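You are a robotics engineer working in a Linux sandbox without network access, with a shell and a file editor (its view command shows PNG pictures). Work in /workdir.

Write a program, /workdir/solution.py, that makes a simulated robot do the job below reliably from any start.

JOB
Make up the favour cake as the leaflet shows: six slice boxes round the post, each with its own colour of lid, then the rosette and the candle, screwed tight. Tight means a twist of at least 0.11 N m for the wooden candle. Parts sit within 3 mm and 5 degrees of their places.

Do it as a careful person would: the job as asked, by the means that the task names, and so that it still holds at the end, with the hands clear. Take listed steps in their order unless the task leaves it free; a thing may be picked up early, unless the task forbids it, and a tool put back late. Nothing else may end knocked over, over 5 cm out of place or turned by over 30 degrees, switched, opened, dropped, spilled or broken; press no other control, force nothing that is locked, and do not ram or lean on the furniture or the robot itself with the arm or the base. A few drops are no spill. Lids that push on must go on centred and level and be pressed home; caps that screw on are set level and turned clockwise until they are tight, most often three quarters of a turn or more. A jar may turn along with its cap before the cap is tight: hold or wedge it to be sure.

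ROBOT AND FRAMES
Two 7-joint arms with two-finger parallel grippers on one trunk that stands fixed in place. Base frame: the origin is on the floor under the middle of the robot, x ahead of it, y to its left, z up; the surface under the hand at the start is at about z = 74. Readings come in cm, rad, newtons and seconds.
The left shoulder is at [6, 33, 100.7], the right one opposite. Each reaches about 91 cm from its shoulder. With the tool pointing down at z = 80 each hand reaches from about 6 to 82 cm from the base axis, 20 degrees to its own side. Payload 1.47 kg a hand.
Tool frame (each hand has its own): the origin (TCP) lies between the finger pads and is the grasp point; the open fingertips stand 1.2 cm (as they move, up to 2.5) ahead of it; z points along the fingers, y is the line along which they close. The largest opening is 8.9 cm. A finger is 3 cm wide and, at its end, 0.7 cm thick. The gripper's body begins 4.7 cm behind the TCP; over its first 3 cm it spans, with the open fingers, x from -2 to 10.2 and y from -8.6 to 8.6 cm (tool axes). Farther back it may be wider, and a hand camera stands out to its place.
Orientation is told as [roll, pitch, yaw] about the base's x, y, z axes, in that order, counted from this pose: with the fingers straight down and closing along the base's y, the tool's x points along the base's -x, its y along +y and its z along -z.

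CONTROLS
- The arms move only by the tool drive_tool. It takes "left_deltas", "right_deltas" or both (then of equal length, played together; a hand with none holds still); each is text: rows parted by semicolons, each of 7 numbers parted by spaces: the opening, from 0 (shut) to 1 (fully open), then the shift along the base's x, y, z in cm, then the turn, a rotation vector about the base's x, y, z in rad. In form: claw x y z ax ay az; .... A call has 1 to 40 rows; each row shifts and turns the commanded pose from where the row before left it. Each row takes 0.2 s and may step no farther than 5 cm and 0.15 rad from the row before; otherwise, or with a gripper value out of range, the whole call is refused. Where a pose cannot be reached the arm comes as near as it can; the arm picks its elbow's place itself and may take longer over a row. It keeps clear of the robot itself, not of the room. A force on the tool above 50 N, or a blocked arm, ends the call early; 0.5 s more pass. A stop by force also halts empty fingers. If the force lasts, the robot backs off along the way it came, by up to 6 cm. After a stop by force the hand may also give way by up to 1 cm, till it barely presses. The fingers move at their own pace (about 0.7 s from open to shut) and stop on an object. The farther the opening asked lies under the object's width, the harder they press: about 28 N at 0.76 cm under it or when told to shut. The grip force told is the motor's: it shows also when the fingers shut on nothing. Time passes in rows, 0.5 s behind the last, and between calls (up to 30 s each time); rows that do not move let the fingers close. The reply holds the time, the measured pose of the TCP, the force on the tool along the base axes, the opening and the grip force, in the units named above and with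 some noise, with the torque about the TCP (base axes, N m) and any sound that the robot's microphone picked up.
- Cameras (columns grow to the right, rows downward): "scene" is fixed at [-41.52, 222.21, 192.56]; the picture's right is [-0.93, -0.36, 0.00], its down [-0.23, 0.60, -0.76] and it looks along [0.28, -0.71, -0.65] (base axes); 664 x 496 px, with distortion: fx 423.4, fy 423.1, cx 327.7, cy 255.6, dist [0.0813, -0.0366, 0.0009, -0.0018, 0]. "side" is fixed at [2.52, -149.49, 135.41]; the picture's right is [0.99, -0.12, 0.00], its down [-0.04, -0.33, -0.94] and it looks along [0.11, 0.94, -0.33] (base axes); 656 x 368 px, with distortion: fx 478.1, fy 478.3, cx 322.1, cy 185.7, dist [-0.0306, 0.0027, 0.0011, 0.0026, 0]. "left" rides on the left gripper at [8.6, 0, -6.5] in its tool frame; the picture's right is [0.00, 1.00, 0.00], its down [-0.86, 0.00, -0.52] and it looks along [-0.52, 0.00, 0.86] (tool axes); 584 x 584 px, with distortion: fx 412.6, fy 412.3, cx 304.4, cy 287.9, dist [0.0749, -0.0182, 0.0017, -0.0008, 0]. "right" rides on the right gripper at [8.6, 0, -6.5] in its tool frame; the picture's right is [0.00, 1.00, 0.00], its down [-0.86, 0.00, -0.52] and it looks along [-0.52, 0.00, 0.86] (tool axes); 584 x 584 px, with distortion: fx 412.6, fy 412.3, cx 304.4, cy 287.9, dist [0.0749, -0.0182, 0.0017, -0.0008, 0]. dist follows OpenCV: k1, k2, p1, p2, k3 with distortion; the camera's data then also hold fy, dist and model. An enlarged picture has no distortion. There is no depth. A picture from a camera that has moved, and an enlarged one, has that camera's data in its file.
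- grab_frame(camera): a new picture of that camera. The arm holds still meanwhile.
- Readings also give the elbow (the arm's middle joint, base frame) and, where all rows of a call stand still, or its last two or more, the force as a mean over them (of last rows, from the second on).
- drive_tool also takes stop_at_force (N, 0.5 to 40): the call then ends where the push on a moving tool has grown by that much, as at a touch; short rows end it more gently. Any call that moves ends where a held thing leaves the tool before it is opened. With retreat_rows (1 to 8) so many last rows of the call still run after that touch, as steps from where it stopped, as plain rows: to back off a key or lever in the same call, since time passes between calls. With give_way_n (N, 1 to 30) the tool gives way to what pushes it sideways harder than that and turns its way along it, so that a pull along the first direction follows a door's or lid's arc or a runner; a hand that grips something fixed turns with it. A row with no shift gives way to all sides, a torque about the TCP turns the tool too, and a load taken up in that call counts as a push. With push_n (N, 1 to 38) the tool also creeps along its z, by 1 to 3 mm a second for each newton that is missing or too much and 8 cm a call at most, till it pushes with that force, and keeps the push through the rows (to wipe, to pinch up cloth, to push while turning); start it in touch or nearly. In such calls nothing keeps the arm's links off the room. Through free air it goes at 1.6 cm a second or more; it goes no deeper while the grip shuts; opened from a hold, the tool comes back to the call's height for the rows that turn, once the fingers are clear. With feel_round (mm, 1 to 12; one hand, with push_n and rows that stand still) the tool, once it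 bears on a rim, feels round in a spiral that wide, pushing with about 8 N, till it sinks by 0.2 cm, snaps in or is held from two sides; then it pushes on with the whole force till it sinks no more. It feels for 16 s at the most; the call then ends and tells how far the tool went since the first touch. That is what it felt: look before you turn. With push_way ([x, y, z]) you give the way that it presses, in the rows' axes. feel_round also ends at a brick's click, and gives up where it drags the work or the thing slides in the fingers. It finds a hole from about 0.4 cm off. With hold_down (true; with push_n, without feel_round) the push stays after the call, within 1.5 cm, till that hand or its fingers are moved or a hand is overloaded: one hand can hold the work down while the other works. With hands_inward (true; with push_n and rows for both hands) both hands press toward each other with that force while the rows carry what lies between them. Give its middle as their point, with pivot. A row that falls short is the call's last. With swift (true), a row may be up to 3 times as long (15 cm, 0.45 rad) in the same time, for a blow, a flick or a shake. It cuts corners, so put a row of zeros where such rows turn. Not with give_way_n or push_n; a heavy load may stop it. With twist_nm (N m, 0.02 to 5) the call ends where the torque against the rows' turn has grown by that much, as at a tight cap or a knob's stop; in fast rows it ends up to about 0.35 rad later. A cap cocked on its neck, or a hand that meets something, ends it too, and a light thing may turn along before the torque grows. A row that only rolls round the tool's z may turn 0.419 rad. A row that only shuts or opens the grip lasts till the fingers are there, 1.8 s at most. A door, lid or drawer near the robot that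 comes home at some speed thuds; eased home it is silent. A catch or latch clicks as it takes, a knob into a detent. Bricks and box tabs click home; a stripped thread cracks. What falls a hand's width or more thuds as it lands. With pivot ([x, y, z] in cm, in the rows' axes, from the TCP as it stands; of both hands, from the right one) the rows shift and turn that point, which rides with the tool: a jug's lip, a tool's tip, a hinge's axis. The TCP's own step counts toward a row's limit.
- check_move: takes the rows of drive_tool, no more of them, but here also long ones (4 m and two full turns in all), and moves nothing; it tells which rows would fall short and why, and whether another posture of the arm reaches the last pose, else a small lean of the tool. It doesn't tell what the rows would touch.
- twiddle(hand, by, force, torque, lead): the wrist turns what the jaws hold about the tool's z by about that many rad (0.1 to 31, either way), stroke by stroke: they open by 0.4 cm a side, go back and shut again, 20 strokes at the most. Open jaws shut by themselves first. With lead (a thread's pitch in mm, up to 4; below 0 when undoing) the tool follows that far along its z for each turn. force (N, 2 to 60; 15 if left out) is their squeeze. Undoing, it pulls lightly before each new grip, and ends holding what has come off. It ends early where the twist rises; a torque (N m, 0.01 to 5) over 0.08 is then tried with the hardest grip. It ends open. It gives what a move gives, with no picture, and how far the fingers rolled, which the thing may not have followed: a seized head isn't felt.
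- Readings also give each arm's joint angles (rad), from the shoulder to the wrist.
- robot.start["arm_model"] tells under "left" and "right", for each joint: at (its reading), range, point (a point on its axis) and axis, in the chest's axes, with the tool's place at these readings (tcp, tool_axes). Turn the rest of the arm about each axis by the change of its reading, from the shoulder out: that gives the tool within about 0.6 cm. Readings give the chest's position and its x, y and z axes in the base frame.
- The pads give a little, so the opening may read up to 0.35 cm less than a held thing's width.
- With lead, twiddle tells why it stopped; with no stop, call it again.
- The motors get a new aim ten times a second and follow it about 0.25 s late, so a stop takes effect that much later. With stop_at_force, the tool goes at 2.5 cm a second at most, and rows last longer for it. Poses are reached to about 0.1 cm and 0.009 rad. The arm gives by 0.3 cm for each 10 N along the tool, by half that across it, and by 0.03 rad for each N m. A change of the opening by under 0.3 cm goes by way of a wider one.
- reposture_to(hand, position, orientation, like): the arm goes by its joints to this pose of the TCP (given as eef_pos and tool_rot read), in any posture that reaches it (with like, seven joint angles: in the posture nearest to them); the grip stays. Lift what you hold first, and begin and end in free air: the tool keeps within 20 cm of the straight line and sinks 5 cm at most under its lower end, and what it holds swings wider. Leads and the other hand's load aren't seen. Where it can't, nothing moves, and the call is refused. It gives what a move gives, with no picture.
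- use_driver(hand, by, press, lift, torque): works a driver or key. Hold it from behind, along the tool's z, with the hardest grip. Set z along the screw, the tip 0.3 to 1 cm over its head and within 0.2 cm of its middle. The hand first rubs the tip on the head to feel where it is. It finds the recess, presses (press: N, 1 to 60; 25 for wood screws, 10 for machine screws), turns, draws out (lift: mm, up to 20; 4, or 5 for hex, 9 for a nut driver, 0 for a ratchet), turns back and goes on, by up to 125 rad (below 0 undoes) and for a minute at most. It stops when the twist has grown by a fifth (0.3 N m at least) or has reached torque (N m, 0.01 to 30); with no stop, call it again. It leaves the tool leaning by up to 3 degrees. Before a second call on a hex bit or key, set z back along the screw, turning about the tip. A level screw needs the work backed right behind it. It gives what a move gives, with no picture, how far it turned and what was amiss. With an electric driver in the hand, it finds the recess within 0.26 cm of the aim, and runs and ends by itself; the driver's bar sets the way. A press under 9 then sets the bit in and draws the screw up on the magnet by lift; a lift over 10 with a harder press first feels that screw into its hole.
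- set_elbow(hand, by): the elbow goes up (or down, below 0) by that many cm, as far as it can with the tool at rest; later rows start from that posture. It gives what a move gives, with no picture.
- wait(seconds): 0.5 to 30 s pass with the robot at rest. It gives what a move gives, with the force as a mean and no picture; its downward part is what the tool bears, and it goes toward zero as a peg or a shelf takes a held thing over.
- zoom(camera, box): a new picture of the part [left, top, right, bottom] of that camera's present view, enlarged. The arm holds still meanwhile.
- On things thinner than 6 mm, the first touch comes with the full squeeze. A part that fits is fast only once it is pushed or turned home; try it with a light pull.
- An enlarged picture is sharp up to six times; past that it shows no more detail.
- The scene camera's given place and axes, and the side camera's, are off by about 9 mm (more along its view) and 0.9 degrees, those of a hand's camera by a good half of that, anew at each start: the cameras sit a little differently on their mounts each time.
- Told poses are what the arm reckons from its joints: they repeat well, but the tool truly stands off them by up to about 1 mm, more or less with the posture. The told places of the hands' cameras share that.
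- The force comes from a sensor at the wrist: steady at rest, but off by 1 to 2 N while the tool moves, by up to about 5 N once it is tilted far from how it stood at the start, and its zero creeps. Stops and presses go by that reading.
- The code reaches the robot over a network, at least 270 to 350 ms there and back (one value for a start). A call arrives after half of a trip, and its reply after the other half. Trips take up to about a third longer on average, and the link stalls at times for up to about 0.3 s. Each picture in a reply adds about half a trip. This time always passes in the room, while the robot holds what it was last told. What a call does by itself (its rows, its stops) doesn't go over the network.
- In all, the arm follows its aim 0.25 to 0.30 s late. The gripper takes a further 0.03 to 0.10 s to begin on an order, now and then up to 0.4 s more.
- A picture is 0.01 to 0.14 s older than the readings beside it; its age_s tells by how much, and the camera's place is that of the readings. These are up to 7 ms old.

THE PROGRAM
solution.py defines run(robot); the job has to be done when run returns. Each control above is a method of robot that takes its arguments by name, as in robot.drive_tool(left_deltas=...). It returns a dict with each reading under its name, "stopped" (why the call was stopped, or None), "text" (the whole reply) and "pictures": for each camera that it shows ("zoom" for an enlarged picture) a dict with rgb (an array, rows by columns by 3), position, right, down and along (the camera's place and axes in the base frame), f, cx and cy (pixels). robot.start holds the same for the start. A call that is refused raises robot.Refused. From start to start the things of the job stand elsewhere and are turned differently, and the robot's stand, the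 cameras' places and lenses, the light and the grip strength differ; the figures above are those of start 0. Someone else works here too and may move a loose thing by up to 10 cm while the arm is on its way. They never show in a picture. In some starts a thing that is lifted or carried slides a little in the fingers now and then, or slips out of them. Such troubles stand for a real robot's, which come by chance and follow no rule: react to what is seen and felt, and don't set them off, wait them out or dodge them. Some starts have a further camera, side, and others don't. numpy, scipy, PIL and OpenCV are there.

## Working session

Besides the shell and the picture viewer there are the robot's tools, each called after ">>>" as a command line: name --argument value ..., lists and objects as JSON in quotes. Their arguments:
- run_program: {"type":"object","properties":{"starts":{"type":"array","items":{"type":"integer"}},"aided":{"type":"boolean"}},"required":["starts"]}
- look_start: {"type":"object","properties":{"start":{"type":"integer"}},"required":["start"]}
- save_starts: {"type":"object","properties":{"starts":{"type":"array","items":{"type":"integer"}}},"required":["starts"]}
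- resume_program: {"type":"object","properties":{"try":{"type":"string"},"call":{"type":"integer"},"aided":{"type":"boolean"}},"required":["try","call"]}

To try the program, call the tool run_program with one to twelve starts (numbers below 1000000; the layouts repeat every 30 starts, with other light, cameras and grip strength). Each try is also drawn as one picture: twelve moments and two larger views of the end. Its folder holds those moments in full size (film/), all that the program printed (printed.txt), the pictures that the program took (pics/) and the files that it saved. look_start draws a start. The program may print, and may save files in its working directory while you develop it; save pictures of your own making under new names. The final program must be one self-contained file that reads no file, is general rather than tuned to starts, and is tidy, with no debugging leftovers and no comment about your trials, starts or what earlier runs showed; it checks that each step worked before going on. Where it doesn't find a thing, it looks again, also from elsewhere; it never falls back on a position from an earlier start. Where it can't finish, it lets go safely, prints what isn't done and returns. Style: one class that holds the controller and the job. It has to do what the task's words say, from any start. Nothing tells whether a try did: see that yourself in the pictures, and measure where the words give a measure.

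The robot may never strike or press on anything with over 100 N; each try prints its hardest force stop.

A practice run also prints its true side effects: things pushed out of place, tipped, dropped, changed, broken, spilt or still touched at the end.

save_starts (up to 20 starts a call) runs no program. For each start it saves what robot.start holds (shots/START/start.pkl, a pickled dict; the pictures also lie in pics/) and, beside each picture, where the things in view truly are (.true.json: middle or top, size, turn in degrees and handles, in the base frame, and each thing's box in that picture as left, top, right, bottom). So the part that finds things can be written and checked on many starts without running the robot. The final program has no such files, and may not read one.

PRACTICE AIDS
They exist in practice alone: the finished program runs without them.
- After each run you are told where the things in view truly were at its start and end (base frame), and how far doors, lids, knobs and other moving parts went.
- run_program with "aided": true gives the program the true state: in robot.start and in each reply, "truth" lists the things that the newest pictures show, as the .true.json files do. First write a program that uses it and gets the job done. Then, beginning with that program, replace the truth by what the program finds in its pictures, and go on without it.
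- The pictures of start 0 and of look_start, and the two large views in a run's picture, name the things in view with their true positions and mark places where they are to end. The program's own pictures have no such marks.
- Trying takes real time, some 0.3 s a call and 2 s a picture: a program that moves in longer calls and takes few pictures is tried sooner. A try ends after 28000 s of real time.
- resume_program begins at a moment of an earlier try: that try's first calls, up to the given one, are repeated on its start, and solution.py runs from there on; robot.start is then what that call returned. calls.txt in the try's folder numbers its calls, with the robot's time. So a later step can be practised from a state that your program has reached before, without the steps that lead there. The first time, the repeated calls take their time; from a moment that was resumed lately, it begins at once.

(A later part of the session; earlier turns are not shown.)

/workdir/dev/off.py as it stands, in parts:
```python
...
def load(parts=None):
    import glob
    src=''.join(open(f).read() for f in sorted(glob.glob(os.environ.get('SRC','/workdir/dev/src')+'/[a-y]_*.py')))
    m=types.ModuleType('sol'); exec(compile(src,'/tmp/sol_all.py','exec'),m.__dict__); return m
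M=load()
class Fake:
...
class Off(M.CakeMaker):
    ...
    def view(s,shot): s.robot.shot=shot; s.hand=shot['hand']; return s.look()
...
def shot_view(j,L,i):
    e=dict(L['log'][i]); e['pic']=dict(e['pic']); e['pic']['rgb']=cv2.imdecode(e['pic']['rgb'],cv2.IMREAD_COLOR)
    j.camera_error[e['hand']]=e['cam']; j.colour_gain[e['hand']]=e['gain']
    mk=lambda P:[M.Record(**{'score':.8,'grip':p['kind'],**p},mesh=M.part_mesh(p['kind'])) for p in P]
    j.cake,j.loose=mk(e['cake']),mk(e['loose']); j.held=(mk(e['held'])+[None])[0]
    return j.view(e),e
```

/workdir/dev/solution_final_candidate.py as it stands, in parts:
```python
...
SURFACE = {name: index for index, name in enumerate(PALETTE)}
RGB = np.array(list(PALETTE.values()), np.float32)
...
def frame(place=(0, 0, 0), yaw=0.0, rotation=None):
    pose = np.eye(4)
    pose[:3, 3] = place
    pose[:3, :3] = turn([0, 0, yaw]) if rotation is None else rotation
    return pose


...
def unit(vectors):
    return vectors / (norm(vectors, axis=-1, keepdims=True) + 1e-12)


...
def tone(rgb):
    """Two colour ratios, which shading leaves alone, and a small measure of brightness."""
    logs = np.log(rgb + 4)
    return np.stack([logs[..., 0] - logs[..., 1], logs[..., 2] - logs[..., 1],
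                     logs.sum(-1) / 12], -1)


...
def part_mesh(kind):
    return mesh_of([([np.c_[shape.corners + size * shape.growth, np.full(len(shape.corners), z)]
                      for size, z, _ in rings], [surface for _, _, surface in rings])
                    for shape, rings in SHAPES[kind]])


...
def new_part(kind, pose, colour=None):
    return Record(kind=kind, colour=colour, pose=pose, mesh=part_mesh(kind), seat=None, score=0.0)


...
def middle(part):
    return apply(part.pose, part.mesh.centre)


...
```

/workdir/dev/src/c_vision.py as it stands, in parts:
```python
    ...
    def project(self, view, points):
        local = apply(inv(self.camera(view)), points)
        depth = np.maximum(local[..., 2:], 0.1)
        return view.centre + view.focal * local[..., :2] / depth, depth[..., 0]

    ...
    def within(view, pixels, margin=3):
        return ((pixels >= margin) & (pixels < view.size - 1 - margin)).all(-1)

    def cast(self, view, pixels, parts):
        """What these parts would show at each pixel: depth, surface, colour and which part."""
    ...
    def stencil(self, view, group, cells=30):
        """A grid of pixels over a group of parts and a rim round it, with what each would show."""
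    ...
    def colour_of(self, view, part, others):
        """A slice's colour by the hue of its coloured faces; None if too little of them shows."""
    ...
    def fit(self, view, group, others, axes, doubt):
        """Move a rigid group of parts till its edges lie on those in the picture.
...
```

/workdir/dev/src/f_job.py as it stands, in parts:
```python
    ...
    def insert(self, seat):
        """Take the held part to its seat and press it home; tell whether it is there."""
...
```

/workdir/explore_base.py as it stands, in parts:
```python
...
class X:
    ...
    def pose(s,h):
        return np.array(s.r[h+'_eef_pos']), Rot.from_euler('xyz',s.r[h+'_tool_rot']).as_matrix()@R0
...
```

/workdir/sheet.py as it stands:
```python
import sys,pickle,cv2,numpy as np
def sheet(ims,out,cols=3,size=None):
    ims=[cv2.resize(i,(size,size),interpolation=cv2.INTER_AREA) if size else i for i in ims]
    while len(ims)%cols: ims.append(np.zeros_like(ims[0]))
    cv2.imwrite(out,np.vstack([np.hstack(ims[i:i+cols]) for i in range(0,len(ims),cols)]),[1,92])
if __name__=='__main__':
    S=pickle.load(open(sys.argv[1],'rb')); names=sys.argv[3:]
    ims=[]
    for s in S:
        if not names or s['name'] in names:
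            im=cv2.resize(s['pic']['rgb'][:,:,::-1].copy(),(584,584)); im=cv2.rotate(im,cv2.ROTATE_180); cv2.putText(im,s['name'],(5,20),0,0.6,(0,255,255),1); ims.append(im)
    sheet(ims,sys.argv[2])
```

```bash
cd /workdir && python - <<'E'
import cv2
from sheet import sheet
ims=[]
for n in ('007','011','186','201','206','212','279','340','345'):
    im=cv2.imread(f'runs/034_start71/pics/{n}_left.png'); im=cv2.rotate(im,cv2.ROTATE_180); cv2.putText(im,n,(5,24),0,0.8,(0,255,255),2); ims.append(im)
sheet(ims,'view/s71_brown.png',3,480)
E
ls dev; cat dev/off.py; cat runs/034_start71/pics/206_left.json
```

```text
aided1.py
brief.sh
build.sh
candle_exp.py
colstat.py
drops.sh
ed.py
exp_tight.py
off.py
refine.py
regress.py
resume.sh
scores.py
showfit.py
solution_final_candidate.py
src
src_flip
src_v17
src_v23
src_v25
src_v26
src_v27
t_stray.py
t_survey.py
tally.py
unused.py
import os,sys,pickle,time,numpy as np,cv2,types
sys.path.insert(0,'/workdir')
from sheet import sheet
def load(parts=None):
    import glob
    src=''.join(open(f).read() for f in sorted(glob.glob(os.environ.get('SRC','/workdir/dev/src')+'/[a-y]_*.py')))
    m=types.ModuleType('sol'); exec(compile(src,'/tmp/sol_all.py','exec'),m.__dict__); return m
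M=load()
class Fake:
    start={}
    def grab_frame(s,camera): return {'pictures':{camera:s.shot['pic']}}
class Off(M.CakeMaker):
    def tool(s,hand=None): return s.robot.shot['tool']
    def width(s): return s.robot.shot['width']
    def view(s,shot): s.robot.shot=shot; s.hand=shot['hand']; return s.look()
def truth_parts(t):
    P=[]
    for x in t[:15]:
        n=x['name'].split(); k=n[-1]
        P.append(M.new_part(k,M.frame([*x['centre'][:2],x['foot_top_z'][0]],np.radians(x['yaw'])),n[0] if k in('box','lid') else None)); P[-1].tilt=x['tilt']
    return P
def draw(j,v,groups,others=(),im=None,col=(0,255,0),z=1):
    if im is None: im=cv2.resize(np.clip(v.rgb[:,:,::-1],0,255).astype(np.uint8),None,fx=z,fy=z,interpolation=cv2.INTER_CUBIC)
    for g in groups:
        e=j.edges(v,g,list(others),1500)
        for p in e.pixels: 
            q=((p+.5)*z-.5).round().astype(int); im[q[1],q[0]]=col
    return im
import zlib
def restore(run,i):
    L=pickle.load(open('/workdir/runs/%s/log.pkl'%run,'rb')); n,name,d=L['snaps'][i]
    j=Off(Fake()); vars(j).update(pickle.loads(zlib.decompress(d)))
    for p in j.known(): p.mesh=M.part_mesh(p.kind); p.score=getattr(p,'score',.8); p.grip=getattr(p,'grip',p.kind)
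    return j,L
def shot_view(j,L,i):
    e=dict(L['log'][i]); e['pic']=dict(e['pic']); e['pic']['rgb']=cv2.imdecode(e['pic']['rgb'],cv2.IMREAD_COLOR)
    j.camera_error[e['hand']]=e['cam']; j.colour_gain[e['hand']]=e['gain']
    mk=lambda P:[M.Record(**{'score':.8,'grip':p['kind'],**p},mesh=M.part_mesh(p['kind'])) for p in P]
    j.cake,j.loose=mk(e['cake']),mk(e['loose']); j.held=(mk(e['held'])+[None])[0]
    return j.view(e),e
{"position": [59.51, 47.34, 93.81], "right": [0.11, -0.994, 0.0011], "down": [-0.8503, -0.0936, 0.5179], "along": [-0.5146, -0.0578, -0.8554], "f": 412.6, "cx": 304.4, "cy": 287.9, "fy": 412.3, "dist": [0.0749, -0.0182, 0.0017, -0.0008, 0], "model": "radial", "age_s": 0.043}
```

View /workdir/view/s71_brown.png

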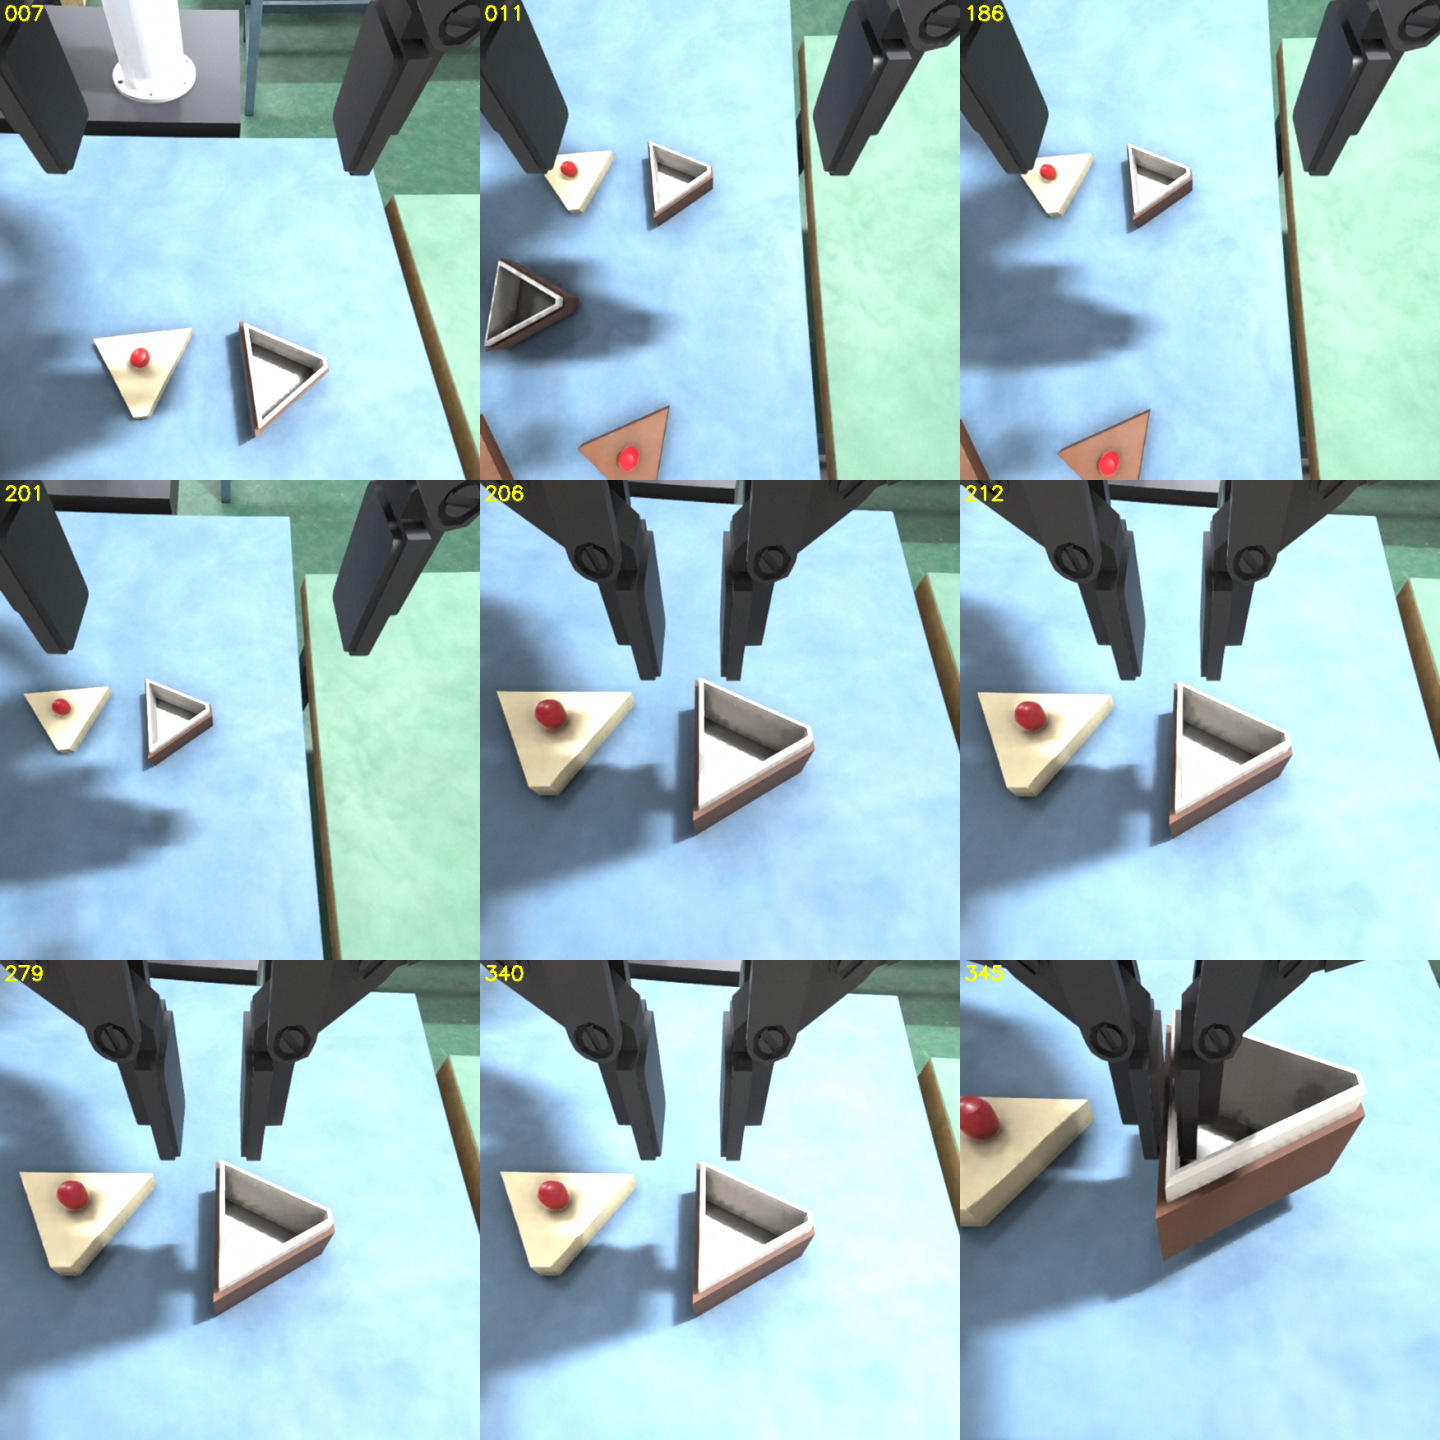

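```bash
cd /workdir && cat > dev/s71.py <<'E'
import sys,json,cv2,numpy as np
sys.path.insert(0,'/workdir/dev')
from off import *
def shot(run,name,width):
    d=json.load(open(f'/workdir/runs/{run}/pics/{name}.json'))
    d['rgb']=cv2.imread(f'/workdir/runs/{run}/pics/{name}.png')[:,:,::-1].copy()
    cam=M.frame(d['position'],rotation=M.Rotation.from_matrix(np.array([d['right'],d['down'],d['along']]).T).as_matrix())
    s,c=np.sin(M.CAMERA_TILT),np.cos(M.CAMERA_TILT)
    mount=M.frame(M.CAMERA_PLACE,rotation=np.array([[0,1,0],[-c,0,-s],[-s,0,c]]).T)
    return dict(pic=d,hand=name.split('_')[1],tool=cam@np.linalg.inv(mount),width=width)
if __name__=='__main__':
    j=Off(Fake())
    for n,w in (('007',8.9),('011',8.9),('183',8.9),('186',8.9),('201',8.9),('206',2.2),('212',2.2),('273',2.2),('279',2.2),('284',2.2),('340',2.2)):
        v=j.view(shot('034_start71',n+'_left',w))
        yaw=np.radians(-83)
        p=M.new_part('box',M.frame((50.5,49.7,74),yaw),'brown')
        for d in ((0.8,0.8,0.5,0.02,0.02,0.05),(0.2,0.2,0.3,0.01,0.01,0.02)):
            f=j.fit(v,[p],[],p.pose,d); p.pose=f.motion@p.pose
        px,sf,dp=j.stencil(v,[M.new_part('box',p.pose)],50)
        own=(sf==M.SURFACE['own'])&j.within(v,px); x,y=px[own].astype(int).T
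        t=M.tone(v.rgb[y,x])[:,:2]; t=t[t@M.unit(np.array([1,-.8]))>.03].mean(0)
        print(n,'support %.2f suits %.2f score %.2f'%(f.support,f.suits,f.score),j.colour_of(v,p,[]),'gain',j.colour_gain['left'].round(2),'tint',t.round(2),'hue %.0f'%np.degrees(np.arctan2(t[1],t[0])),'glare %.2f'%v.glare.mean(), 'rgb',np.median(v.rgb[y,x],0).round())
    for c in M.COLOURS:
        t=M.tone(M.RGB[M.SURFACE[c]])[:2]; print(c,t.round(2),np.degrees(np.arctan2(t[1],t[0])).round())
E
python dev/s71.py
```

```text
007 support 0.70 suits 0.57 score 0.63 pink gain [0.98 1.   1.09] tint [0.15 0.02] hue 7 glare 0.52 rgb [140. 136. 141.]
011 support 0.50 suits 0.58 score 0.54 pink gain [0.99 1.   1.08] tint [0.17 0.02] hue 6 glare 0.60 rgb [90. 78. 85.]
183 support 0.71 suits 0.59 score 0.65 pink gain [0.98 1.   1.08] tint [0.15 0.01] hue 3 glare 0.51 rgb [121. 112. 115.]
186 support 0.48 suits 0.56 score 0.52 pink gain [0.99 1.   1.09] tint [0.17 0.02] hue 8 glare 0.65 rgb [91. 79. 85.]
201 support 0.51 suits 0.61 score 0.56 pink gain [0.98 1.   1.07] tint [0.16 0.01] hue 3 glare 0.51 rgb [90. 80. 84.]
206 support 0.71 suits 0.64 score 0.67 pink gain [0.98 1.   1.07] tint [0.15 0.01] hue 5 glare 0.56 rgb [95. 84. 89.]
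212 support 0.63 suits 0.60 score 0.62 pink gain [0.98 1.   1.08] tint [0.15 0.02] hue 9 glare 0.61 rgb [105.  92.  98.]
273 support 0.67 suits 0.62 score 0.64 pink gain [0.98 1.   1.07] tint [0.15 0.01] hue 6 glare 0.55 rgb [95. 83. 88.]
279 support 0.66 suits 0.59 score 0.62 pink gain [0.98 1.   1.08] tint [0.15 0.03] hue 10 glare 0.58 rgb [102.  90.  97.]
284 support 0.65 suits 0.57 score 0.61 pink gain [0.98 1.   1.09] tint [0.15 0.03] hue 12 glare 0.57 rgb [99. 87. 94.]
340 support 0.61 suits 0.57 score 0.59 pink gain [0.98 1.   1.09] tint [0.15 0.03] hue 13 glare 0.62 rgb [113. 100. 108.]
pink [0.32 0.11] 19.0
cream [ 0.04 -0.17] -77.0
brown [ 0.29 -0.16] -29.0
```

```bash
cd /workdir && cat > dev/s71b.py <<'E'
import sys,glob,os
sys.path.insert(0,'/workdir/dev')
from off import *
for run,names in (('034_start71',('007_left','011_left','013_left','018_left','054_left','086_left','206_left','340_left','345_left','024_right','031_right','128_right')),):
  for n in names:
    rgb=cv2.imread(f'/workdir/runs/{run}/pics/{n}.png')[:,:,::-1].astype(np.float32)
    m=(rgb[...,2]>1.25*rgb[...,0])&(rgb[...,2]>rgb[...,1])&(rgb[...,1]>60)
    c=rgb[m]; t=M.tone(c); out=f'{n:10s} share {m.mean():.2f} all {np.median(t,0)[:2].round(2)}'
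    for lo,hi in ((60,110),(110,150),(150,190),(190,220),(220,240),(240,256)):
        k=(c[:,2]>=lo)&(c[:,2]<hi)
        out+=f' |{lo}: '+(f'{k.sum()/m.size:.2f} {np.median(t[k],0)[0]:.2f},{np.median(t[k],0)[1]:.2f}' if k.sum()>500 else '-')
    print(out)
print(M.tone(M.RGB[0]))
E
python dev/s71b.py; echo; cat dev/colstat.py; echo; cat dev/scores.py; ls runs | wc -l; ls runs/*/log.pkl | wc -l; ls shots | wc -l; nproc; df -h /workdir | tail -1
```

```text
007_left   share 0.47 all [-0.22  0.1 ] |60: 0.01 -0.21,0.14 |110: 0.06 -0.20,0.16 |150: 0.03 -0.21,0.17 |190: 0.02 -0.22,0.17 |220: 0.02 -0.22,0.17 |240: 0.33 -0.22,0.07
011_left   share 0.50 all [-0.22  0.11] |60: 0.02 -0.19,0.15 |110: 0.04 -0.20,0.16 |150: 0.03 -0.22,0.17 |190: 0.03 -0.22,0.17 |220: 0.03 -0.22,0.17 |240: 0.35 -0.22,0.08
013_left   share 0.58 all [-0.22  0.16] |60: 0.02 -0.20,0.16 |110: 0.04 -0.20,0.16 |150: 0.04 -0.21,0.17 |190: 0.08 -0.22,0.18 |220: 0.13 -0.23,0.17 |240: 0.27 -0.21,0.14
018_left   share 0.65 all [-0.22  0.14] |60: 0.01 -0.19,0.15 |110: 0.03 -0.20,0.16 |150: 0.04 -0.19,0.16 |190: 0.03 -0.21,0.17 |220: 0.05 -0.21,0.17 |240: 0.50 -0.22,0.12
054_left   share 0.59 all [-0.21  0.15] |60: 0.01 -0.18,0.15 |110: 0.02 -0.19,0.15 |150: 0.08 -0.20,0.16 |190: 0.05 -0.21,0.17 |220: 0.05 -0.21,0.17 |240: 0.38 -0.21,0.10
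086_left   share 0.65 all [-0.21  0.15] |60: 0.03 -0.19,0.16 |110: 0.09 -0.20,0.16 |150: 0.03 -0.20,0.16 |190: 0.05 -0.20,0.16 |220: 0.07 -0.21,0.17 |240: 0.37 -0.21,0.12
206_left   share 0.73 all [-0.21  0.12] |60: 0.02 -0.18,0.15 |110: 0.09 -0.20,0.16 |150: 0.02 -0.21,0.17 |190: 0.03 -0.21,0.17 |220: 0.03 -0.22,0.17 |240: 0.53 -0.21,0.09
340_left   share 0.28 all [-0.2   0.15] |60: 0.01 -0.18,0.14 |110: 0.05 -0.19,0.15 |150: 0.07 -0.20,0.16 |190: 0.02 -0.21,0.16 |220: 0.02 -0.21,0.17 |240: 0.11 -0.22,0.06
345_left   share 0.60 all [-0.21  0.11] |60: 0.02 -0.19,0.15 |110: 0.12 -0.20,0.16 |150: 0.03 -0.21,0.17 |190: 0.02 -0.22,0.18 |220: 0.02 -0.22,0.17 |240: 0.40 -0.21,0.08
024_right  share 0.50 all [-0.21  0.16] |60: 0.02 -0.19,0.15 |110: 0.45 -0.21,0.16 |150: 0.03 -0.20,0.15 |190: - |220: - |240: -
031_right  share 0.51 all [-0.21  0.16] |60: 0.06 -0.21,0.16 |110: 0.38 -0.21,0.16 |150: 0.06 -0.19,0.15 |190: - |220: - |240: -
128_right  share 0.72 all [-0.22  0.17] |60: 0.07 -0.20,0.16 |110: 0.66 -0.22,0.17 |150: - |190: - |220: - |240: -
[-0.23361492  0.18232155  1.1925985 ]

import pickle,numpy as np,cv2
H=np.zeros((400,400)); C=np.zeros((400,400,3))
for s in range(30):
    d=pickle.load(open(f'shots/{s}/start.pkl','rb'))
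    for h in('left','right'):
        if (s,h) in((4,'right'),(11,'left'),(18,'left')): continue
        im=cv2.GaussianBlur(d['pictures'][h]['rgb'].astype(np.float32),(0,0),1.2)
        m=(im[...,2]>im[...,0]*1.25)&(im[...,1]>50)
        t=np.median(im[m],0); L=np.log(im+4); f=np.stack([L[...,0]-L[...,1],L[...,2]-L[...,1]],-1); ft=np.median(f[m],0)
        if s%5==0: print(s,h,t.round(),ft.round(2))
        f=f-ft+[-.33,.22]
        g=np.hypot(cv2.Sobel(L[...,1],-1,1,0),cv2.Sobel(L[...,1],-1,0,1))<.25
        ok=g&(im.max(-1)>45); ok[380:]=False
        i=np.clip(((f[ok][:,0]+.8)*150).astype(int),0,399); j=np.clip(((f[ok][:,1]+1.8)*150).astype(int),0,399)
        np.add.at(H,(j,i),1); np.add.at(C,(j,i),im[ok])
img=(C/np.maximum(H,1)[...,None]); img=img/np.maximum(img.max(-1,keepdims=True),1)*np.clip(np.log10(H+1)/2.5,0,1)[...,None]*255
img=cv2.resize(img[...,::-1].astype(np.uint8),None,fx=2,fy=2,interpolation=0)
for v in np.arange(-1.5,2,.5):
    x=int((v+.8)*300); y=int((v+1.8)*300); cv2.line(img,(x,0),(x,800),(70,70,70)); cv2.line(img,(0,y),(800,y),(70,70,70)); cv2.putText(img,str(v),(x,12),0,.4,(255,255,255)); cv2.putText(img,str(v),(0,y),0,.4,(255,255,255))
cv2.imwrite('view/a.png',img)

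import re,sys,glob,collections,numpy as np
# lowest accepted scores by kind of look
out=collections.defaultdict(list)
for d in sorted(sum((glob.glob('/workdir/runs/%s_*'%r) for r in sys.argv[1:]),[])):
    look=None; best={}
    def flush():
        for k,v in best.items(): out[(look[1],k)].append((round(v,2),d[-7:],look[0]))
    for l in open(d+'/log.txt'):
        m=re.search(r'look #(\d+) (\w+)',l)
        if m:
            flush(); look=(int(m[1]),m[2]); best={}
        m=re.search(r'fit (\w+)\S* sup ([\d.]+) suits ([\d.]+)',l)
        if m and look: best[m[1]]=max(best.get(m[1],0),(float(m[2])*float(m[3]))**.5)
    flush()
for k,v in sorted(out.items()):
    v.sort(); print(k,len(v),'median %.2f'%np.median([x[0] for x in v]),v[:3])
99
72
30
2
/dev/vda        252G  9.1G   73G  12% /
```

```bash
cd /workdir && cat dev/src/z_debug.py | head -80; ls shots/0 shots/0/pics; python - <<'E'
import json,glob
f=glob.glob('/workdir/shots/11/pics/*scene*.true.json')[0]
d=json.load(open(f)); print(type(d), d[:2] if isinstance(d,list) else list(d.items())[:2])
E
python - <<'E'
import glob,cv2,numpy as np,os
for d in sorted(glob.glob('/workdir/runs/0[23][1-4]_*')):
    if not d.split('/')[-1][:3] in('024','031','032','033','034'): continue
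    out=[]
    for h in('left','right'):
        fs=sorted(glob.glob(d+f'/pics/*_{h}.png'))[::4]
        g=[(cv2.imread(f)[::4,::4].max(2)>240).mean() for f in fs]
        out.append('%.2f/%.2f'%(np.median(g),max(g)) if g else '-')
    print(os.path.basename(d)[-2:],*out,end=' | ')
E
```

```text
import pickle, time, traceback, os, copy, zlib, base64
_LOG=open('log.txt','w',buffering=1)
def dprint(*a): print(*a,file=_LOG)
class Dbg(CakeMaker):
    def __init__(s, robot):
        super().__init__(robot); s.log=[]; s.snaps=[]; s.tr=None; s.cpu=time.process_time()
    def say(s,*a): dprint('%6.1f c%-3d'%(s.state['time_s'],s.robot.n),*a)
    def truth(s):
        t=s.robot.last.get('truth')
        if t is None: return None
        t=t['things'] if isinstance(t,dict) else t
        return t
    def cmp(s,part):
        t=s.tr
        if not t: return ''
        c=[x for x in t if x['name'].split()[-1]==part.kind]
        if not c: return 'notruth'
        m=middle(part); x=min(c,key=lambda x:norm(np.array(x['centre'])-m))
        per={'board':60,'rosette':1e-3,'candle':1e-3}.get(part.kind,360)
        return '[%s err %s yaw %.1f tilt %.1f/%s]'%(x['name'][:5],(m-x['centre']).round(2),(np.degrees(heading(part.pose))-x['yaw']+per/2)%per-per/2,np.degrees(tilt(part.pose)),x['tilt'])
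    def look(s):
        v=super().look(); s.tr=s.truth() or s.tr
        pic=dict(s.robot.last['pictures'][s.hand]); pic['rgb']=cv2.imencode('.png',pic['rgb'])[1]
        cp=lambda P:[dict(kind=p.kind,colour=p.colour,pose=p.pose.copy(),seat=p.seat,score=p.score) for p in P]
        s.log.append(dict(name=traceback.extract_stack()[-2].name,n=s.robot.n,hand=s.hand,pic=pic,tool=s.tool(),width=s.width(),truth=s.truth(),cam=s.camera_error[s.hand].copy(),cake=cp(s.cake),loose=cp(s.loose),held=cp([s.held] if s.held else []),gain=s.colour_gain[s.hand],table=s.table))
        v.id=len(s.log)-1; s.say('look #%d'%v.id,s.log[-1]['name'],s.hand); return v
    def fit(s,view,group,others,axes,doubt):
        f=super().fit(view,group,others,axes,doubt); who=[x.name for x in traceback.extract_stack()[-6:-1]]
        if 'confirm' not in who: dprint('         fit %s%s sup %.2f suits %.2f seen %.2f d=%s'%(group[0].kind,'+%d'%(len(group)-1) if len(group)>1 else '',f.support,f.suits,f.seen,twist_of(inv(axes)@f.motion@axes).round(3).tolist()),s.cmp(shifted(group,f.motion)[0]))
        return f
    def discover(s,view,*a,**k):
        for g,f in super().discover(view,*a,**k):
            s.say('found in #%d'%view.id,g[0].kind,g[0].colour,g[0].pose[:3,3].round(1),'tilt %.0f sup %.2f suits %.2f seen %.2f'%(np.degrees(tilt(g[0].pose)),f.support,f.suits,f.seen),s.cmp(g[0])); yield g,f
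    def drive(s,rows,**k):
        r=super().drive(rows,**k); snd=[l for l in s.state['text'].split('\n') if 'sound' in l.lower() or 'hear' in l.lower()]
        s.say('drive',s.hand[0],len(rows),k or '',s.reading('eef_pos'),'F',s.reading('force'),'Tz',s.reading('wrist_torque')[2],'yaw',s.reading('tool_rot')[2],'ff',s.reading('finger_force'),'w',s.width(),'q',np.round(s.reading('joint angles'),1)[[0,1,2,6]].tolist(),('STOP '+r[:110]) if r else '',snd or '',*[l[-110:] for l in s.state['text'].split('\n') if 'out of reach' in l]); return r
    def move(s,*path,**k):
        r=super().move(*path,**k)
        if not r: s.say('MISS',(s.tool()[:3,3]-path[-1][:3,3]).round(2),'%.3f'%norm(twist_of(inv(path[-1])@s.tool())[3:]))
        return r
    def snap(s,name):
        d={k:v for k,v in vars(s).items() if k not in('robot','state','log','tr','cpu','snaps')}
        d=copy.deepcopy(d,{id(part_mesh(k)):k for k in SHAPES})
        s.snaps.append((s.robot.n,name,zlib.compress(pickle.dumps(d)))); s.say('SNAP',len(s.snaps)-1,name)
    def attempt(s,step):
        s.snap(step.name)
        if [st is step for st in s.steps].index(True)>LAST: raise SystemError('enough')
        return super().attempt(step)
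    def screw_candle(s,step):
        s.snap('screw')
        if LAST<14: raise SystemError('enough')
        return super().screw_candle(step)
    def get_to_know_the_table(s):
        if not RESUME: return super().get_to_know_the_table()
        n,d=RESUME; d=pickle.loads(zlib.decompress(base64.b64decode(d))); vars(s).update(d); s.robot.n=n
        for p in s.known(): p.mesh=part_mesh(p.kind); p.score=getattr(p,'score',.8)
        for st in s.steps: st.tries=0; st.name=new_step(st.kind,st.pocket).name
        s.state=s.robot.wait(seconds=0.5)
    def insert(s,seat):
        step=next(st for st in s.steps if st.part is None); key=[st is step for st in s.steps].index(True); s.dropped=getattr(s,'dropped',{})
        if s.dropped.get(key,0)>=DROPS.get(step.kind,0): return super().insert(seat)
        s.dropped[key]=s.dropped.get(key,0)+1; step.tries-=1
        r=np.random.default_rng([SEED,key,s.dropped[key],int(s.cake[0].pose[0,3]*3)]); u=r.random(); part=s.held; far,near=np.array(WAY_IN[part.kind],float); C=s.cake[0].pose
        if TOPPLE: u=1
        if u<0.35: how='far'; goal=C@seat@frame(far+[*r.normal(0,.3,2),0])
        elif u<0.5: how='between'; goal=C@seat@frame(far+(near-far)*r.uniform(0.3,1))
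        else:
            how='over'; a=r.uniform(0,7); d=10.5*np.sqrt(r.random()); goal=frame(C[:3,3]+[d*np.cos(a),d*np.sin(a),0.5],heading(C@seat)+r.normal(0,.25))
            if TOPPLE: goal=frame(C[:3,3]+[TOPPLE*d*np.cos(a),TOPPLE*d*np.sin(a),0.5],rotation=turn([*0.42*unit(r.normal(0,1,2)),0])@goal[:3,:3])
            while s.clearance(apply(goal,part.mesh.points),s.known(part))<1.5 or s.margin(s.hand,part,goal@s.grasp)<0 and goal[2,3]<86: goal=raised(goal,0.3)
        if how=='between': s.line_up(seat,far,True); ok=s.held and s.creep(goal@s.grasp)
        else: ok=s.travel(goal@s.grasp)
        if not ok: return False
        s.say('INJECT',how,step.name,(inv(C)@goal)[:3,3].round(1))
        s.grip(HELD_WIDTH[part.kind]+0.7); s.move(s.tool()@frame((0,0,-4))); s.grip(0); return False
RESUME=None; DROPS={}; SEED=0; LAST=99; TOPPLE=0
def _wrap(name,fmt):
    inner=getattr(Dbg,name)
shots/0:
pics
start.pkl

shots/0/pics:
000_left.json
000_left.png
000_left.true.json
000_right.json
000_right.png
000_right.true.json
000_scene.json
000_scene.png
000_scene.true.json
000_side.json
000_side.png
000_side.true.json
<class 'dict'> [('time_s', 0.0), ('things', [{'name': 'cake board', 'centre': [58.0, 3.5, 78.0], 'size': [17.9, 20.7, 8.1], 'yaw': -90.0, 'tilt': 0, 'foot_top_z': [74.0, 82.1], 'box': [437, 116, 475, 139]}, {'name': 'pink slice box', 'centre': [68.6, -28.3, 76.2], 'size': [6.8, 9.1, 4.4], 'yaw': -163.0, 'tilt': 0, 'foot_top_z': [74.0, 78.4], 'box': [479, 101, 496, 115]}, {'name': 'pink slice lid', 'centre': [60.0, 22.4, 75.6], 'size': [6.8, 9.1, 3.2], 'yaw': 105.0, 'tilt': 0, 'foot_top_z': [74.0, 77.2], 'box': [414, 132, 431, 143]}, {'name': 'cream slice box', 'centre': [29.9, -20.7, 76.2], 'size': [6.8, 9.1, 4.4], 'yaw': 54.0, 'tilt': 0, 'foot_top_z': [74.0, 78.4],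 'box': [519, 130, 536, 145]}, {'name': 'cream slice lid', 'centre': [50.5, 37.1, 75.6], 'size': [6.8, 9.1, 3.2], 'yaw': -174.0, 'tilt': 0, 'foot_top_z': [74.0, 77.2], 'box': [410, 147, 427, 158]}, {'name': 'brown slice box', 'centre': [64.3, 35.1, 76.2], 'size': [6.8, 9.1, 4.4], 'yaw': -90.0, 'tilt': 0, 'foot_top_z': [74.0, 78.4], 'box': [396, 128, 413, 142]}, {'name': 'brown slice lid', 'centre': [79.2, 45.9, 75.6], 'size': [6.8, 9.1, 3.2], 'yaw': -158.0, 'tilt': 0, 'foot_top_z': [74.0, 77.2], 'box': [363, 128, 379, 138]}, {'name': 'pink slice box', 'centre': [44.3, -18.4, 76.2], 'size': [6.8, 9.1, 4.4], 'yaw': 112.0, 'tilt': 0, 'foot_top_z': [74.0, 78.4]}, {'name': 'pink slice lid', 'centre': [74.6, -47.7, 75.6], 'size': [6.8, 9.1, 3.2], 'yaw': -40.0, 'tilt': 0, 'foot_top_z': [74.0, 77.2], 'box': [494, 94, 509, 102]}, {'name': 'cream slice box', 'centre': [63.9, -12.9, 76.2], 'size': [6.8, 9.1, 4.4], 'yaw': -58.0, 'tilt': 0, 'foot_top_z': [74.0, 78.4], 'box': [465, 109, 482, 122]}, {'name': 'cream slice lid', 'centre': [49.6, -43.5, 75.6], 'size': [6.8, 9.1, 3.2], 'yaw': 105.0, 'tilt': 0, 'foot_top_z': [74.0, 77.2], 'box': [525, 111, 535, 121]}, {'name': 'brown slice box', 'centre': [50.5, 49.7, 76.2], 'size': [6.8, 9.1, 4.4], 'yaw': -83.0, 'tilt': 0, 'foot_top_z': [74.0, 78.4], 'box': [389, 146, 407, 162]}, {'name': 'brown slice lid', 'centre': [80.4, 31.6, 75.6], 'size': [6.8, 9.1, 3.2], 'yaw': -115.0, 'tilt': 0, 'foot_top_z': [74.0, 77.2], 'box': [382, 120, 397, 130]}, {'name': 'gold rosette', 'centre': [70.8, 18.4, 74.7], 'size': [5.3, 5.3, 1.4], 'yaw': 59.0, 'tilt': 0, 'foot_top_z': [74.0, 75.4], 'box': [414, 125, 424, 131]}, {'name': 'wooden candle', 'centre': [49.3, -34.9, 77.3], 'size': [2.0, 2.0, 6.6], 'yaw': -124.0, 'tilt': 0, 'foot_top_z': [74.0, 80.6]}])]
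21 0.01/0.12 0.04/0.31 | 22 0.00/0.02 0.00/0.04 | 23 0.00/0.06 0.00/0.13 | 24 0.01/0.13 0.01/0.07 | 25 0.03/0.11 0.00/0.03 | 26 0.00/0.00 0.01/0.12 | 27 0.03/0.09 0.02/0.21 | 28 0.00/0.20 0.07/0.23 | 29 0.01/0.03 0.03/0.24 | 30 0.03/0.15 0.00/0.06 | 31 0.01/0.05 0.06/0.17 | 32 0.00/0.06 0.00/0.09 | 33 0.02/0.18 0.01/0.15 | 34 0.00/0.01 0.00/0.05 | 35 0.02/0.08 0.01/0.13 | 36 0.08/0.11 0.00/0.05 | 37 0.00/0.09 0.00/0.04 | 38 0.01/0.05 0.01/0.29 | 39 0.01/0.13 0.01/0.04 | 40 0.01/0.17 0.00/0.01 | 41 0.00/0.04 0.04/0.20 | 42 0.02/0.17 0.06/0.16 | 43 0.02/0.12 0.00/0.10 | 44 0.00/0.13 0.00/0.07 | 45 0.01/0.07 0.01/0.08 | 46 0.00/0.09 0.02/0.31 | 47 0.00/0.02 0.01/0.29 | 48 0.00/0.01 0.00/0.05 | 49 0.00/0.02 0.00/0.15 | 50 0.00/0.03 0.01/0.08 | 51 0.01/0.14 0.02/0.20 | 52 0.00/0.01 0.08/0.26 | 53 0.03/0.21 0.00/0.20 | 54 0.00/0.00 0.04/0.24 | 55 0.00/0.09 0.05/0.16 | 56 0.00/0.04 0.00/0.08 | 57 0.00/0.09 0.02/0.19 | 58 0.00/0.03 0.00/0.00 | 59 0.04/0.16 0.03/0.35 | 60 0.00/0.07 0.00/0.07 | 61 0.00/0.02 0.06/0.20 | 62 0.01/0.18 0.01/0.09 | 63 0.00/0.01 0.07/0.17 | 64 0.00/0.13 0.00/0.05 | 65 0.01/0.09 0.06/0.23 | 66 0.00/0.03 0.01/0.17 | 67 0.00/0.02 0.00/0.00 | 68 0.03/0.12 0.03/0.15 | 69 0.00/0.02 0.05/0.20 | 70 0.01/0.11 0.01/0.10 | 71 0.40/0.65 0.01/0.11 | 
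```

```bash
cd /workdir && cat > dev/hue.py <<'E'
import sys,glob,os,json
sys.path.insert(0,'/workdir/dev')
from off import *
from s71 import shot
def truth(start):
    seen={}
    for f in glob.glob(f'/workdir/shots/{start%30}/pics/*.true.json'):
        for x in json.load(open(f))['things']:
            if 'slice' in x['name']: seen[(x['name'],round(x['centre'][0]),round(x['centre'][1]))]=x
    return list(seen.values())
def feats(j,v,raw,p,others):
    px,sf,dp=j.stencil(v,[M.new_part(p.kind,p.pose)],50)
    vis=j.within(v,px)&(j.cast(v,px,others+[v.fingers]).depth>np.where(np.isfinite(dp),dp,1e3))
    own=(sf==M.SURFACE['own'])&vis
    if own.sum()<20 or vis.sum()<0.6*len(vis): return None
    g=lambda m:raw[px[m].astype(int)[:,1],px[m].astype(int)[:,0]]
    return dict(own=g(own),white=g((sf==M.SURFACE['white'])&vis),cloth=g(~np.isfinite(dp)&vis),depth=float(np.median(dp[own])))
def gains(v,raw):
    m=(raw[...,2]>1.25*raw[...,0])&(raw[...,2]>raw[...,1])&(raw[...,1]>60)
    out=[]
    for k in (m,m&(raw[...,2]<235)):
        out.append((k.mean(),np.median(M.tone(raw[k]),0)[:2]-M.tone(M.RGB[0])[:2] if k.any() else None))
    return out
D=[]
for d in sorted(sum((glob.glob('/workdir/runs/%s_*'%r) for r in ('024','031','032','033')),[])):
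    start=int(d.split('start')[1]); T=truth(start); L=pickle.load(open(d+'/log.pkl','rb')); E=L['log']; j=Off(Fake())
    first=next(i for i,e in enumerate(E) if e['name']=='close_in'); cams={e['hand']:e['cam'] for e in E}
    for i,e in enumerate(E):
        if not (e['name']=='close_in' or i<12 or e['name']=='pick'): continue
        v,e2=shot_view(j,L,i); j.camera_error[e['hand']]=cams[e['hand']]
        raw=v.rgb/j.colour_gain[e['hand']]; G=gains(v,raw[::2,::2])
        P=[M.Record(**p,mesh=M.part_mesh(p['kind'])) for p in (E[first] if i<12 else e)['loose']]+([j.held] if j.held else [])
        for p in P:
            if not p.colour or not j.within(v,j.project(v,M.middle(p))[0]): continue
            c=[x for x in T if x['name'].endswith(p.kind) and np.hypot(*(np.array(x['centre'][:2])-p.pose[:2,3]))<1.0]
            if not c: continue
            f=feats(j,v,raw,p,[q for q in P if q is not p])
            if f: D.append(dict(f,start=start,i=i,name=e['name'],hand=e['hand'],kind=p.kind,colour=c[0]['name'].split()[0],G=G,gain=j.colour_gain[e['hand']],held=p is j.held))
j=Off(Fake()); T=truth(71)
for n in sorted(glob.glob('/workdir/runs/034_start71/pics/*_left.png'))[1:]:
    n=os.path.basename(n)[:-4]
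    if not (int(n[:3])<22 or 183<=int(n[:3])<=340): continue
    v=j.view(shot('034_start71',n,8.9)); raw=v.rgb/j.colour_gain['left']; G=gains(v,raw[::2,::2])
    for x in T:
        kind=x['name'].split()[-1]; p=M.new_part(kind,M.frame((*x['centre'][:2],74),np.radians(x['yaw'])),x['name'].split()[0])
        if int(n[:3])>22 and kind=='box' and x['centre'][1]<45 or not j.within(v,j.project(v,M.middle(p))[0],30): continue
        for dd in ((0.8,0.8,0.5,0.02,0.02,0.05),(0.2,0.2,0.3,0.01,0.01,0.02)):
            ft=j.fit(v,[p],[],p.pose,dd); p.pose=ft.motion@p.pose
        f=feats(j,v,raw,p,[]) if ft.support>0.4 else None
        if f: D.append(dict(f,start=71,i=int(n[:3]),name='x',hand='left',kind=kind,colour=p.colour,G=G,gain=j.colour_gain['left'],held=False,score=ft.score))
pickle.dump(D,open('/workdir/dev/hue.pkl','wb')); print(len(D))
E
time python dev/hue.py
```

```text
Traceback (most recent call last):
  File "/workdir/dev/hue.py", line 27, in <module>
    first=next(i for i,e in enumerate(E) if e['name']=='close_in'); cams={e['hand']:e['cam'] for e in E}
StopIteration

real	0m0.755s
user	0m0.783s
sys	0m0.134s
```

```bash
cd /workdir && python - <<'E'
import pickle,collections
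for r in ('024_start21','031_start33','033_start48'):
    L=pickle.load(open(f'runs/{r}/log.pkl','rb')); print(r,collections.Counter(e['name'] for e in L['log']))
E
```

```text
024_start21 Counter({'line_up': 37, 'pick': 32, 'views_of': 17, 'insert': 15, 'overview': 13, 'calibrate': 8, 'put_down': 1, 'take_candle': 1})
031_start33 Counter({'line_up': 31, 'views_of': 17, 'close_in': 15, 'pick': 14, 'insert': 14, 'overview': 12, 'calibrate': 8, 'take_candle': 1})
033_start48 Counter({'line_up': 32, 'close_in': 16, 'pick': 16, 'views_of': 16, 'insert': 14, 'overview': 12, 'calibrate': 8, 'put_down': 1, 'take_candle': 1})
```

```bash
cd /workdir && sed -i "s/if e\['name'\]=='close_in'); cams/if e['name'] in('close_in','pick')); cams/" dev/hue.py && time python dev/hue.py && cat > dev/hue2.py <<'E'
import sys
sys.path.insert(0,'/workdir/dev')
from off import *
D=pickle.load(open('/workdir/dev/hue.pkl','rb'))
def hue(d,which):
    cast=d['G'][which][1]; gain=np.exp(-np.array([cast[0],0,cast[1]])) if d['G'][which][0]>(0.3,0.05)[which] else d['gain']
    t=M.tone(d['own']*gain)[:,:2]; t=t[t@M.unit(np.array([1,-.8]))>.03]
    if len(t)<20: return np.nan
    t=t.mean(0); return np.degrees(np.arctan2(t[1],t[0]))
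for which in (0,1):
  print('estimator',('all cloth','unclipped cloth')[which])
  for kind in ('box','lid'):
    for c in M.COLOURS:
      for sel,f in (('others',lambda d:d['start']!=71),('71',lambda d:d['start']==71)):
        h=np.array([hue(d,which) for d in D if d['kind']==kind and d['colour']==c and f(d)])
        if len(h): print(f'  {kind} {c:6s}{sel:7s} n={len(h):4d} nan {np.isnan(h).sum():3d}',np.nanpercentile(h,[0,1,10,50,90,99,100]).round())
E
python dev/hue2.py
```

```text
2231
estimator all cloth
  box pink  others  n= 337 nan   1 [11. 12. 14. 19. 22. 24. 25.]
  box cream others  n= 329 nan   0 [-81. -80. -79. -75. -71. -68. -68.]
  box brown others  n= 335 nan   0 [-37. -33. -29. -21. -12.  -6.  -3.]
  box brown 71      n=  29 nan   0 [-16. -15. -10.   6.  11.  12.  12.]
  lid pink  others  n= 368 nan   0 [12. 13. 15. 17. 20. 23. 27.]
  lid pink  71      n=  10 nan   0 [21. 21. 23. 24. 29. 30. 30.]
  lid cream others  n= 422 nan   0 [-97. -93. -84. -76. -71. -68. -63.]
  lid cream 71      n=  31 nan   0 [-86. -85. -79. -70. -64. -59. -58.]
  lid brown others  n= 353 nan   0 [-35. -34. -30. -26. -23. -20. -19.]
  lid brown 71      n=  17 nan   0 [-27. -27. -26. -24. -22. -21. -21.]
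estimator unclipped cloth
  box pink  others  n= 337 nan   1 [11. 12. 14. 19. 22. 24. 25.]
  box cream others  n= 329 nan   0 [-81. -80. -79. -75. -71. -68. -68.]
  box brown others  n= 335 nan   0 [-37. -33. -29. -21. -12.  -6.  -3.]
  box brown 71      n=  29 nan   0 [-22. -20. -17. -13. -11. -10. -10.]
  lid pink  others  n= 368 nan   0 [12. 13. 15. 17. 20. 23. 27.]
  lid pink  71      n=  10 nan   0 [18. 18. 21. 23. 24. 24. 24.]
  lid cream others  n= 422 nan   0 [-97. -93. -84. -76. -71. -68. -63.]
  lid cream 71      n=  31 nan   0 [-91. -91. -89. -81. -78. -73. -73.]
  lid brown others  n= 353 nan   0 [-35. -34. -30. -26. -23. -20. -19.]
  lid brown 71      n=  17 nan   0 [-30. -30. -29. -26. -24. -23. -23.]
real	2m2.802s
user	2m11.770s
sys	0m5.359s
```

```bash
cd /workdir && cat >> dev/hue2.py <<'E'
print()
def tint(d):
    cast=d['G'][1][1]; gain=np.exp(-np.array([cast[0],0,cast[1]])) if d['G'][1][0]>0.05 else d['gain']
    t=M.tone(d['own']*gain)[:,:2]; k=t@M.unit(np.array([1,-.8]))>.03
    return t[k].mean(0) if k.sum()>=20 else np.full(2,np.nan)
img=np.full((800,1400,3),255,np.uint8)
col={'pink':(200,80,255),'cream':(0,200,200),'brown':(30,60,120)}
for d in D:
    t=tint(d)
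    if np.isnan(t[0]): continue
    mark=lambda p:cv2.circle(img,p,3 if d['start']==71 else 2,(255,0,0) if d['start']==71 else col[d['colour']],-1 if d['kind']=='box' else 1)
    mark((int(80+t[0]*1100),int(300-t[1]*1100)))
    if len(d['cloth'])>10:
        b=np.log(np.median(d['own'][:,0])/np.median(d['cloth'][:,1])); mark((int(1200+np.degrees(np.arctan2(t[1],t[0]))*4.5),int(450-b*250)))
cv2.line(img,(0,300),(690,300),(0,0,0)); cv2.line(img,(80,0),(80,800),(0,0,0)); cv2.line(img,(1200,0),(1200,800),(0,0,0)); cv2.line(img,(720,450),(1400,450),(0,0,0))
cv2.imwrite('/workdir/view/hue.png',img)
for d in sorted((d for d in D if d['colour']=='brown'),key=lambda d:-np.nan_to_num(hue(d,1),nan=-99))[:12]: print(d['start'],d['i'],d['name'],d['hand'],d['kind'],len(d['own']),round(hue(d,1)),tint(d).round(2),np.median(d['own'],0).round())
print('unclipped share, lowest:',np.percentile([d['G'][1][0] for d in D if d['start']!=71],[0,1,10,50]).round(2),'71:',np.percentile([d['G'][1][0] for d in D if d['start']==71],[0,10,50]).round(2))
E
python dev/hue2.py | tail -14
```

```text
35 4 overview left box 494 -3 [ 0.15 -0.01] [52. 44. 42.]
43 2 overview left box 345 -4 [ 0.16 -0.01] [51. 43. 44.]
44 3 overview left box 376 -5 [ 0.14 -0.01] [46. 40. 40.]
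27 4 overview left box 498 -6 [ 0.14 -0.02] [53. 46. 45.]
43 2 overview left box 433 -6 [ 0.15 -0.02] [52. 44. 43.]
24 2 overview left box 441 -6 [ 0.15 -0.02] [50. 43. 43.]
43 1 overview left box 349 -8 [ 0.14 -0.02] [69. 59. 58.]
44 4 overview left box 302 -8 [ 0.15 -0.02] [74. 63. 59.]
54 2 overview left box 458 -8 [ 0.16 -0.02] [39. 32. 31.]
25 4 overview left box 498 -8 [ 0.16 -0.02] [55. 44. 42.]
56 2 overview left box 362 -8 [ 0.14 -0.02] [50. 45. 46.]
41 0 overview left box 297 -9 [ 0.12 -0.02] [66. 62. 60.]
unclipped share, lowest: [0.27 0.34 0.46 0.64] 71: [0.1  0.11 0.16]
```

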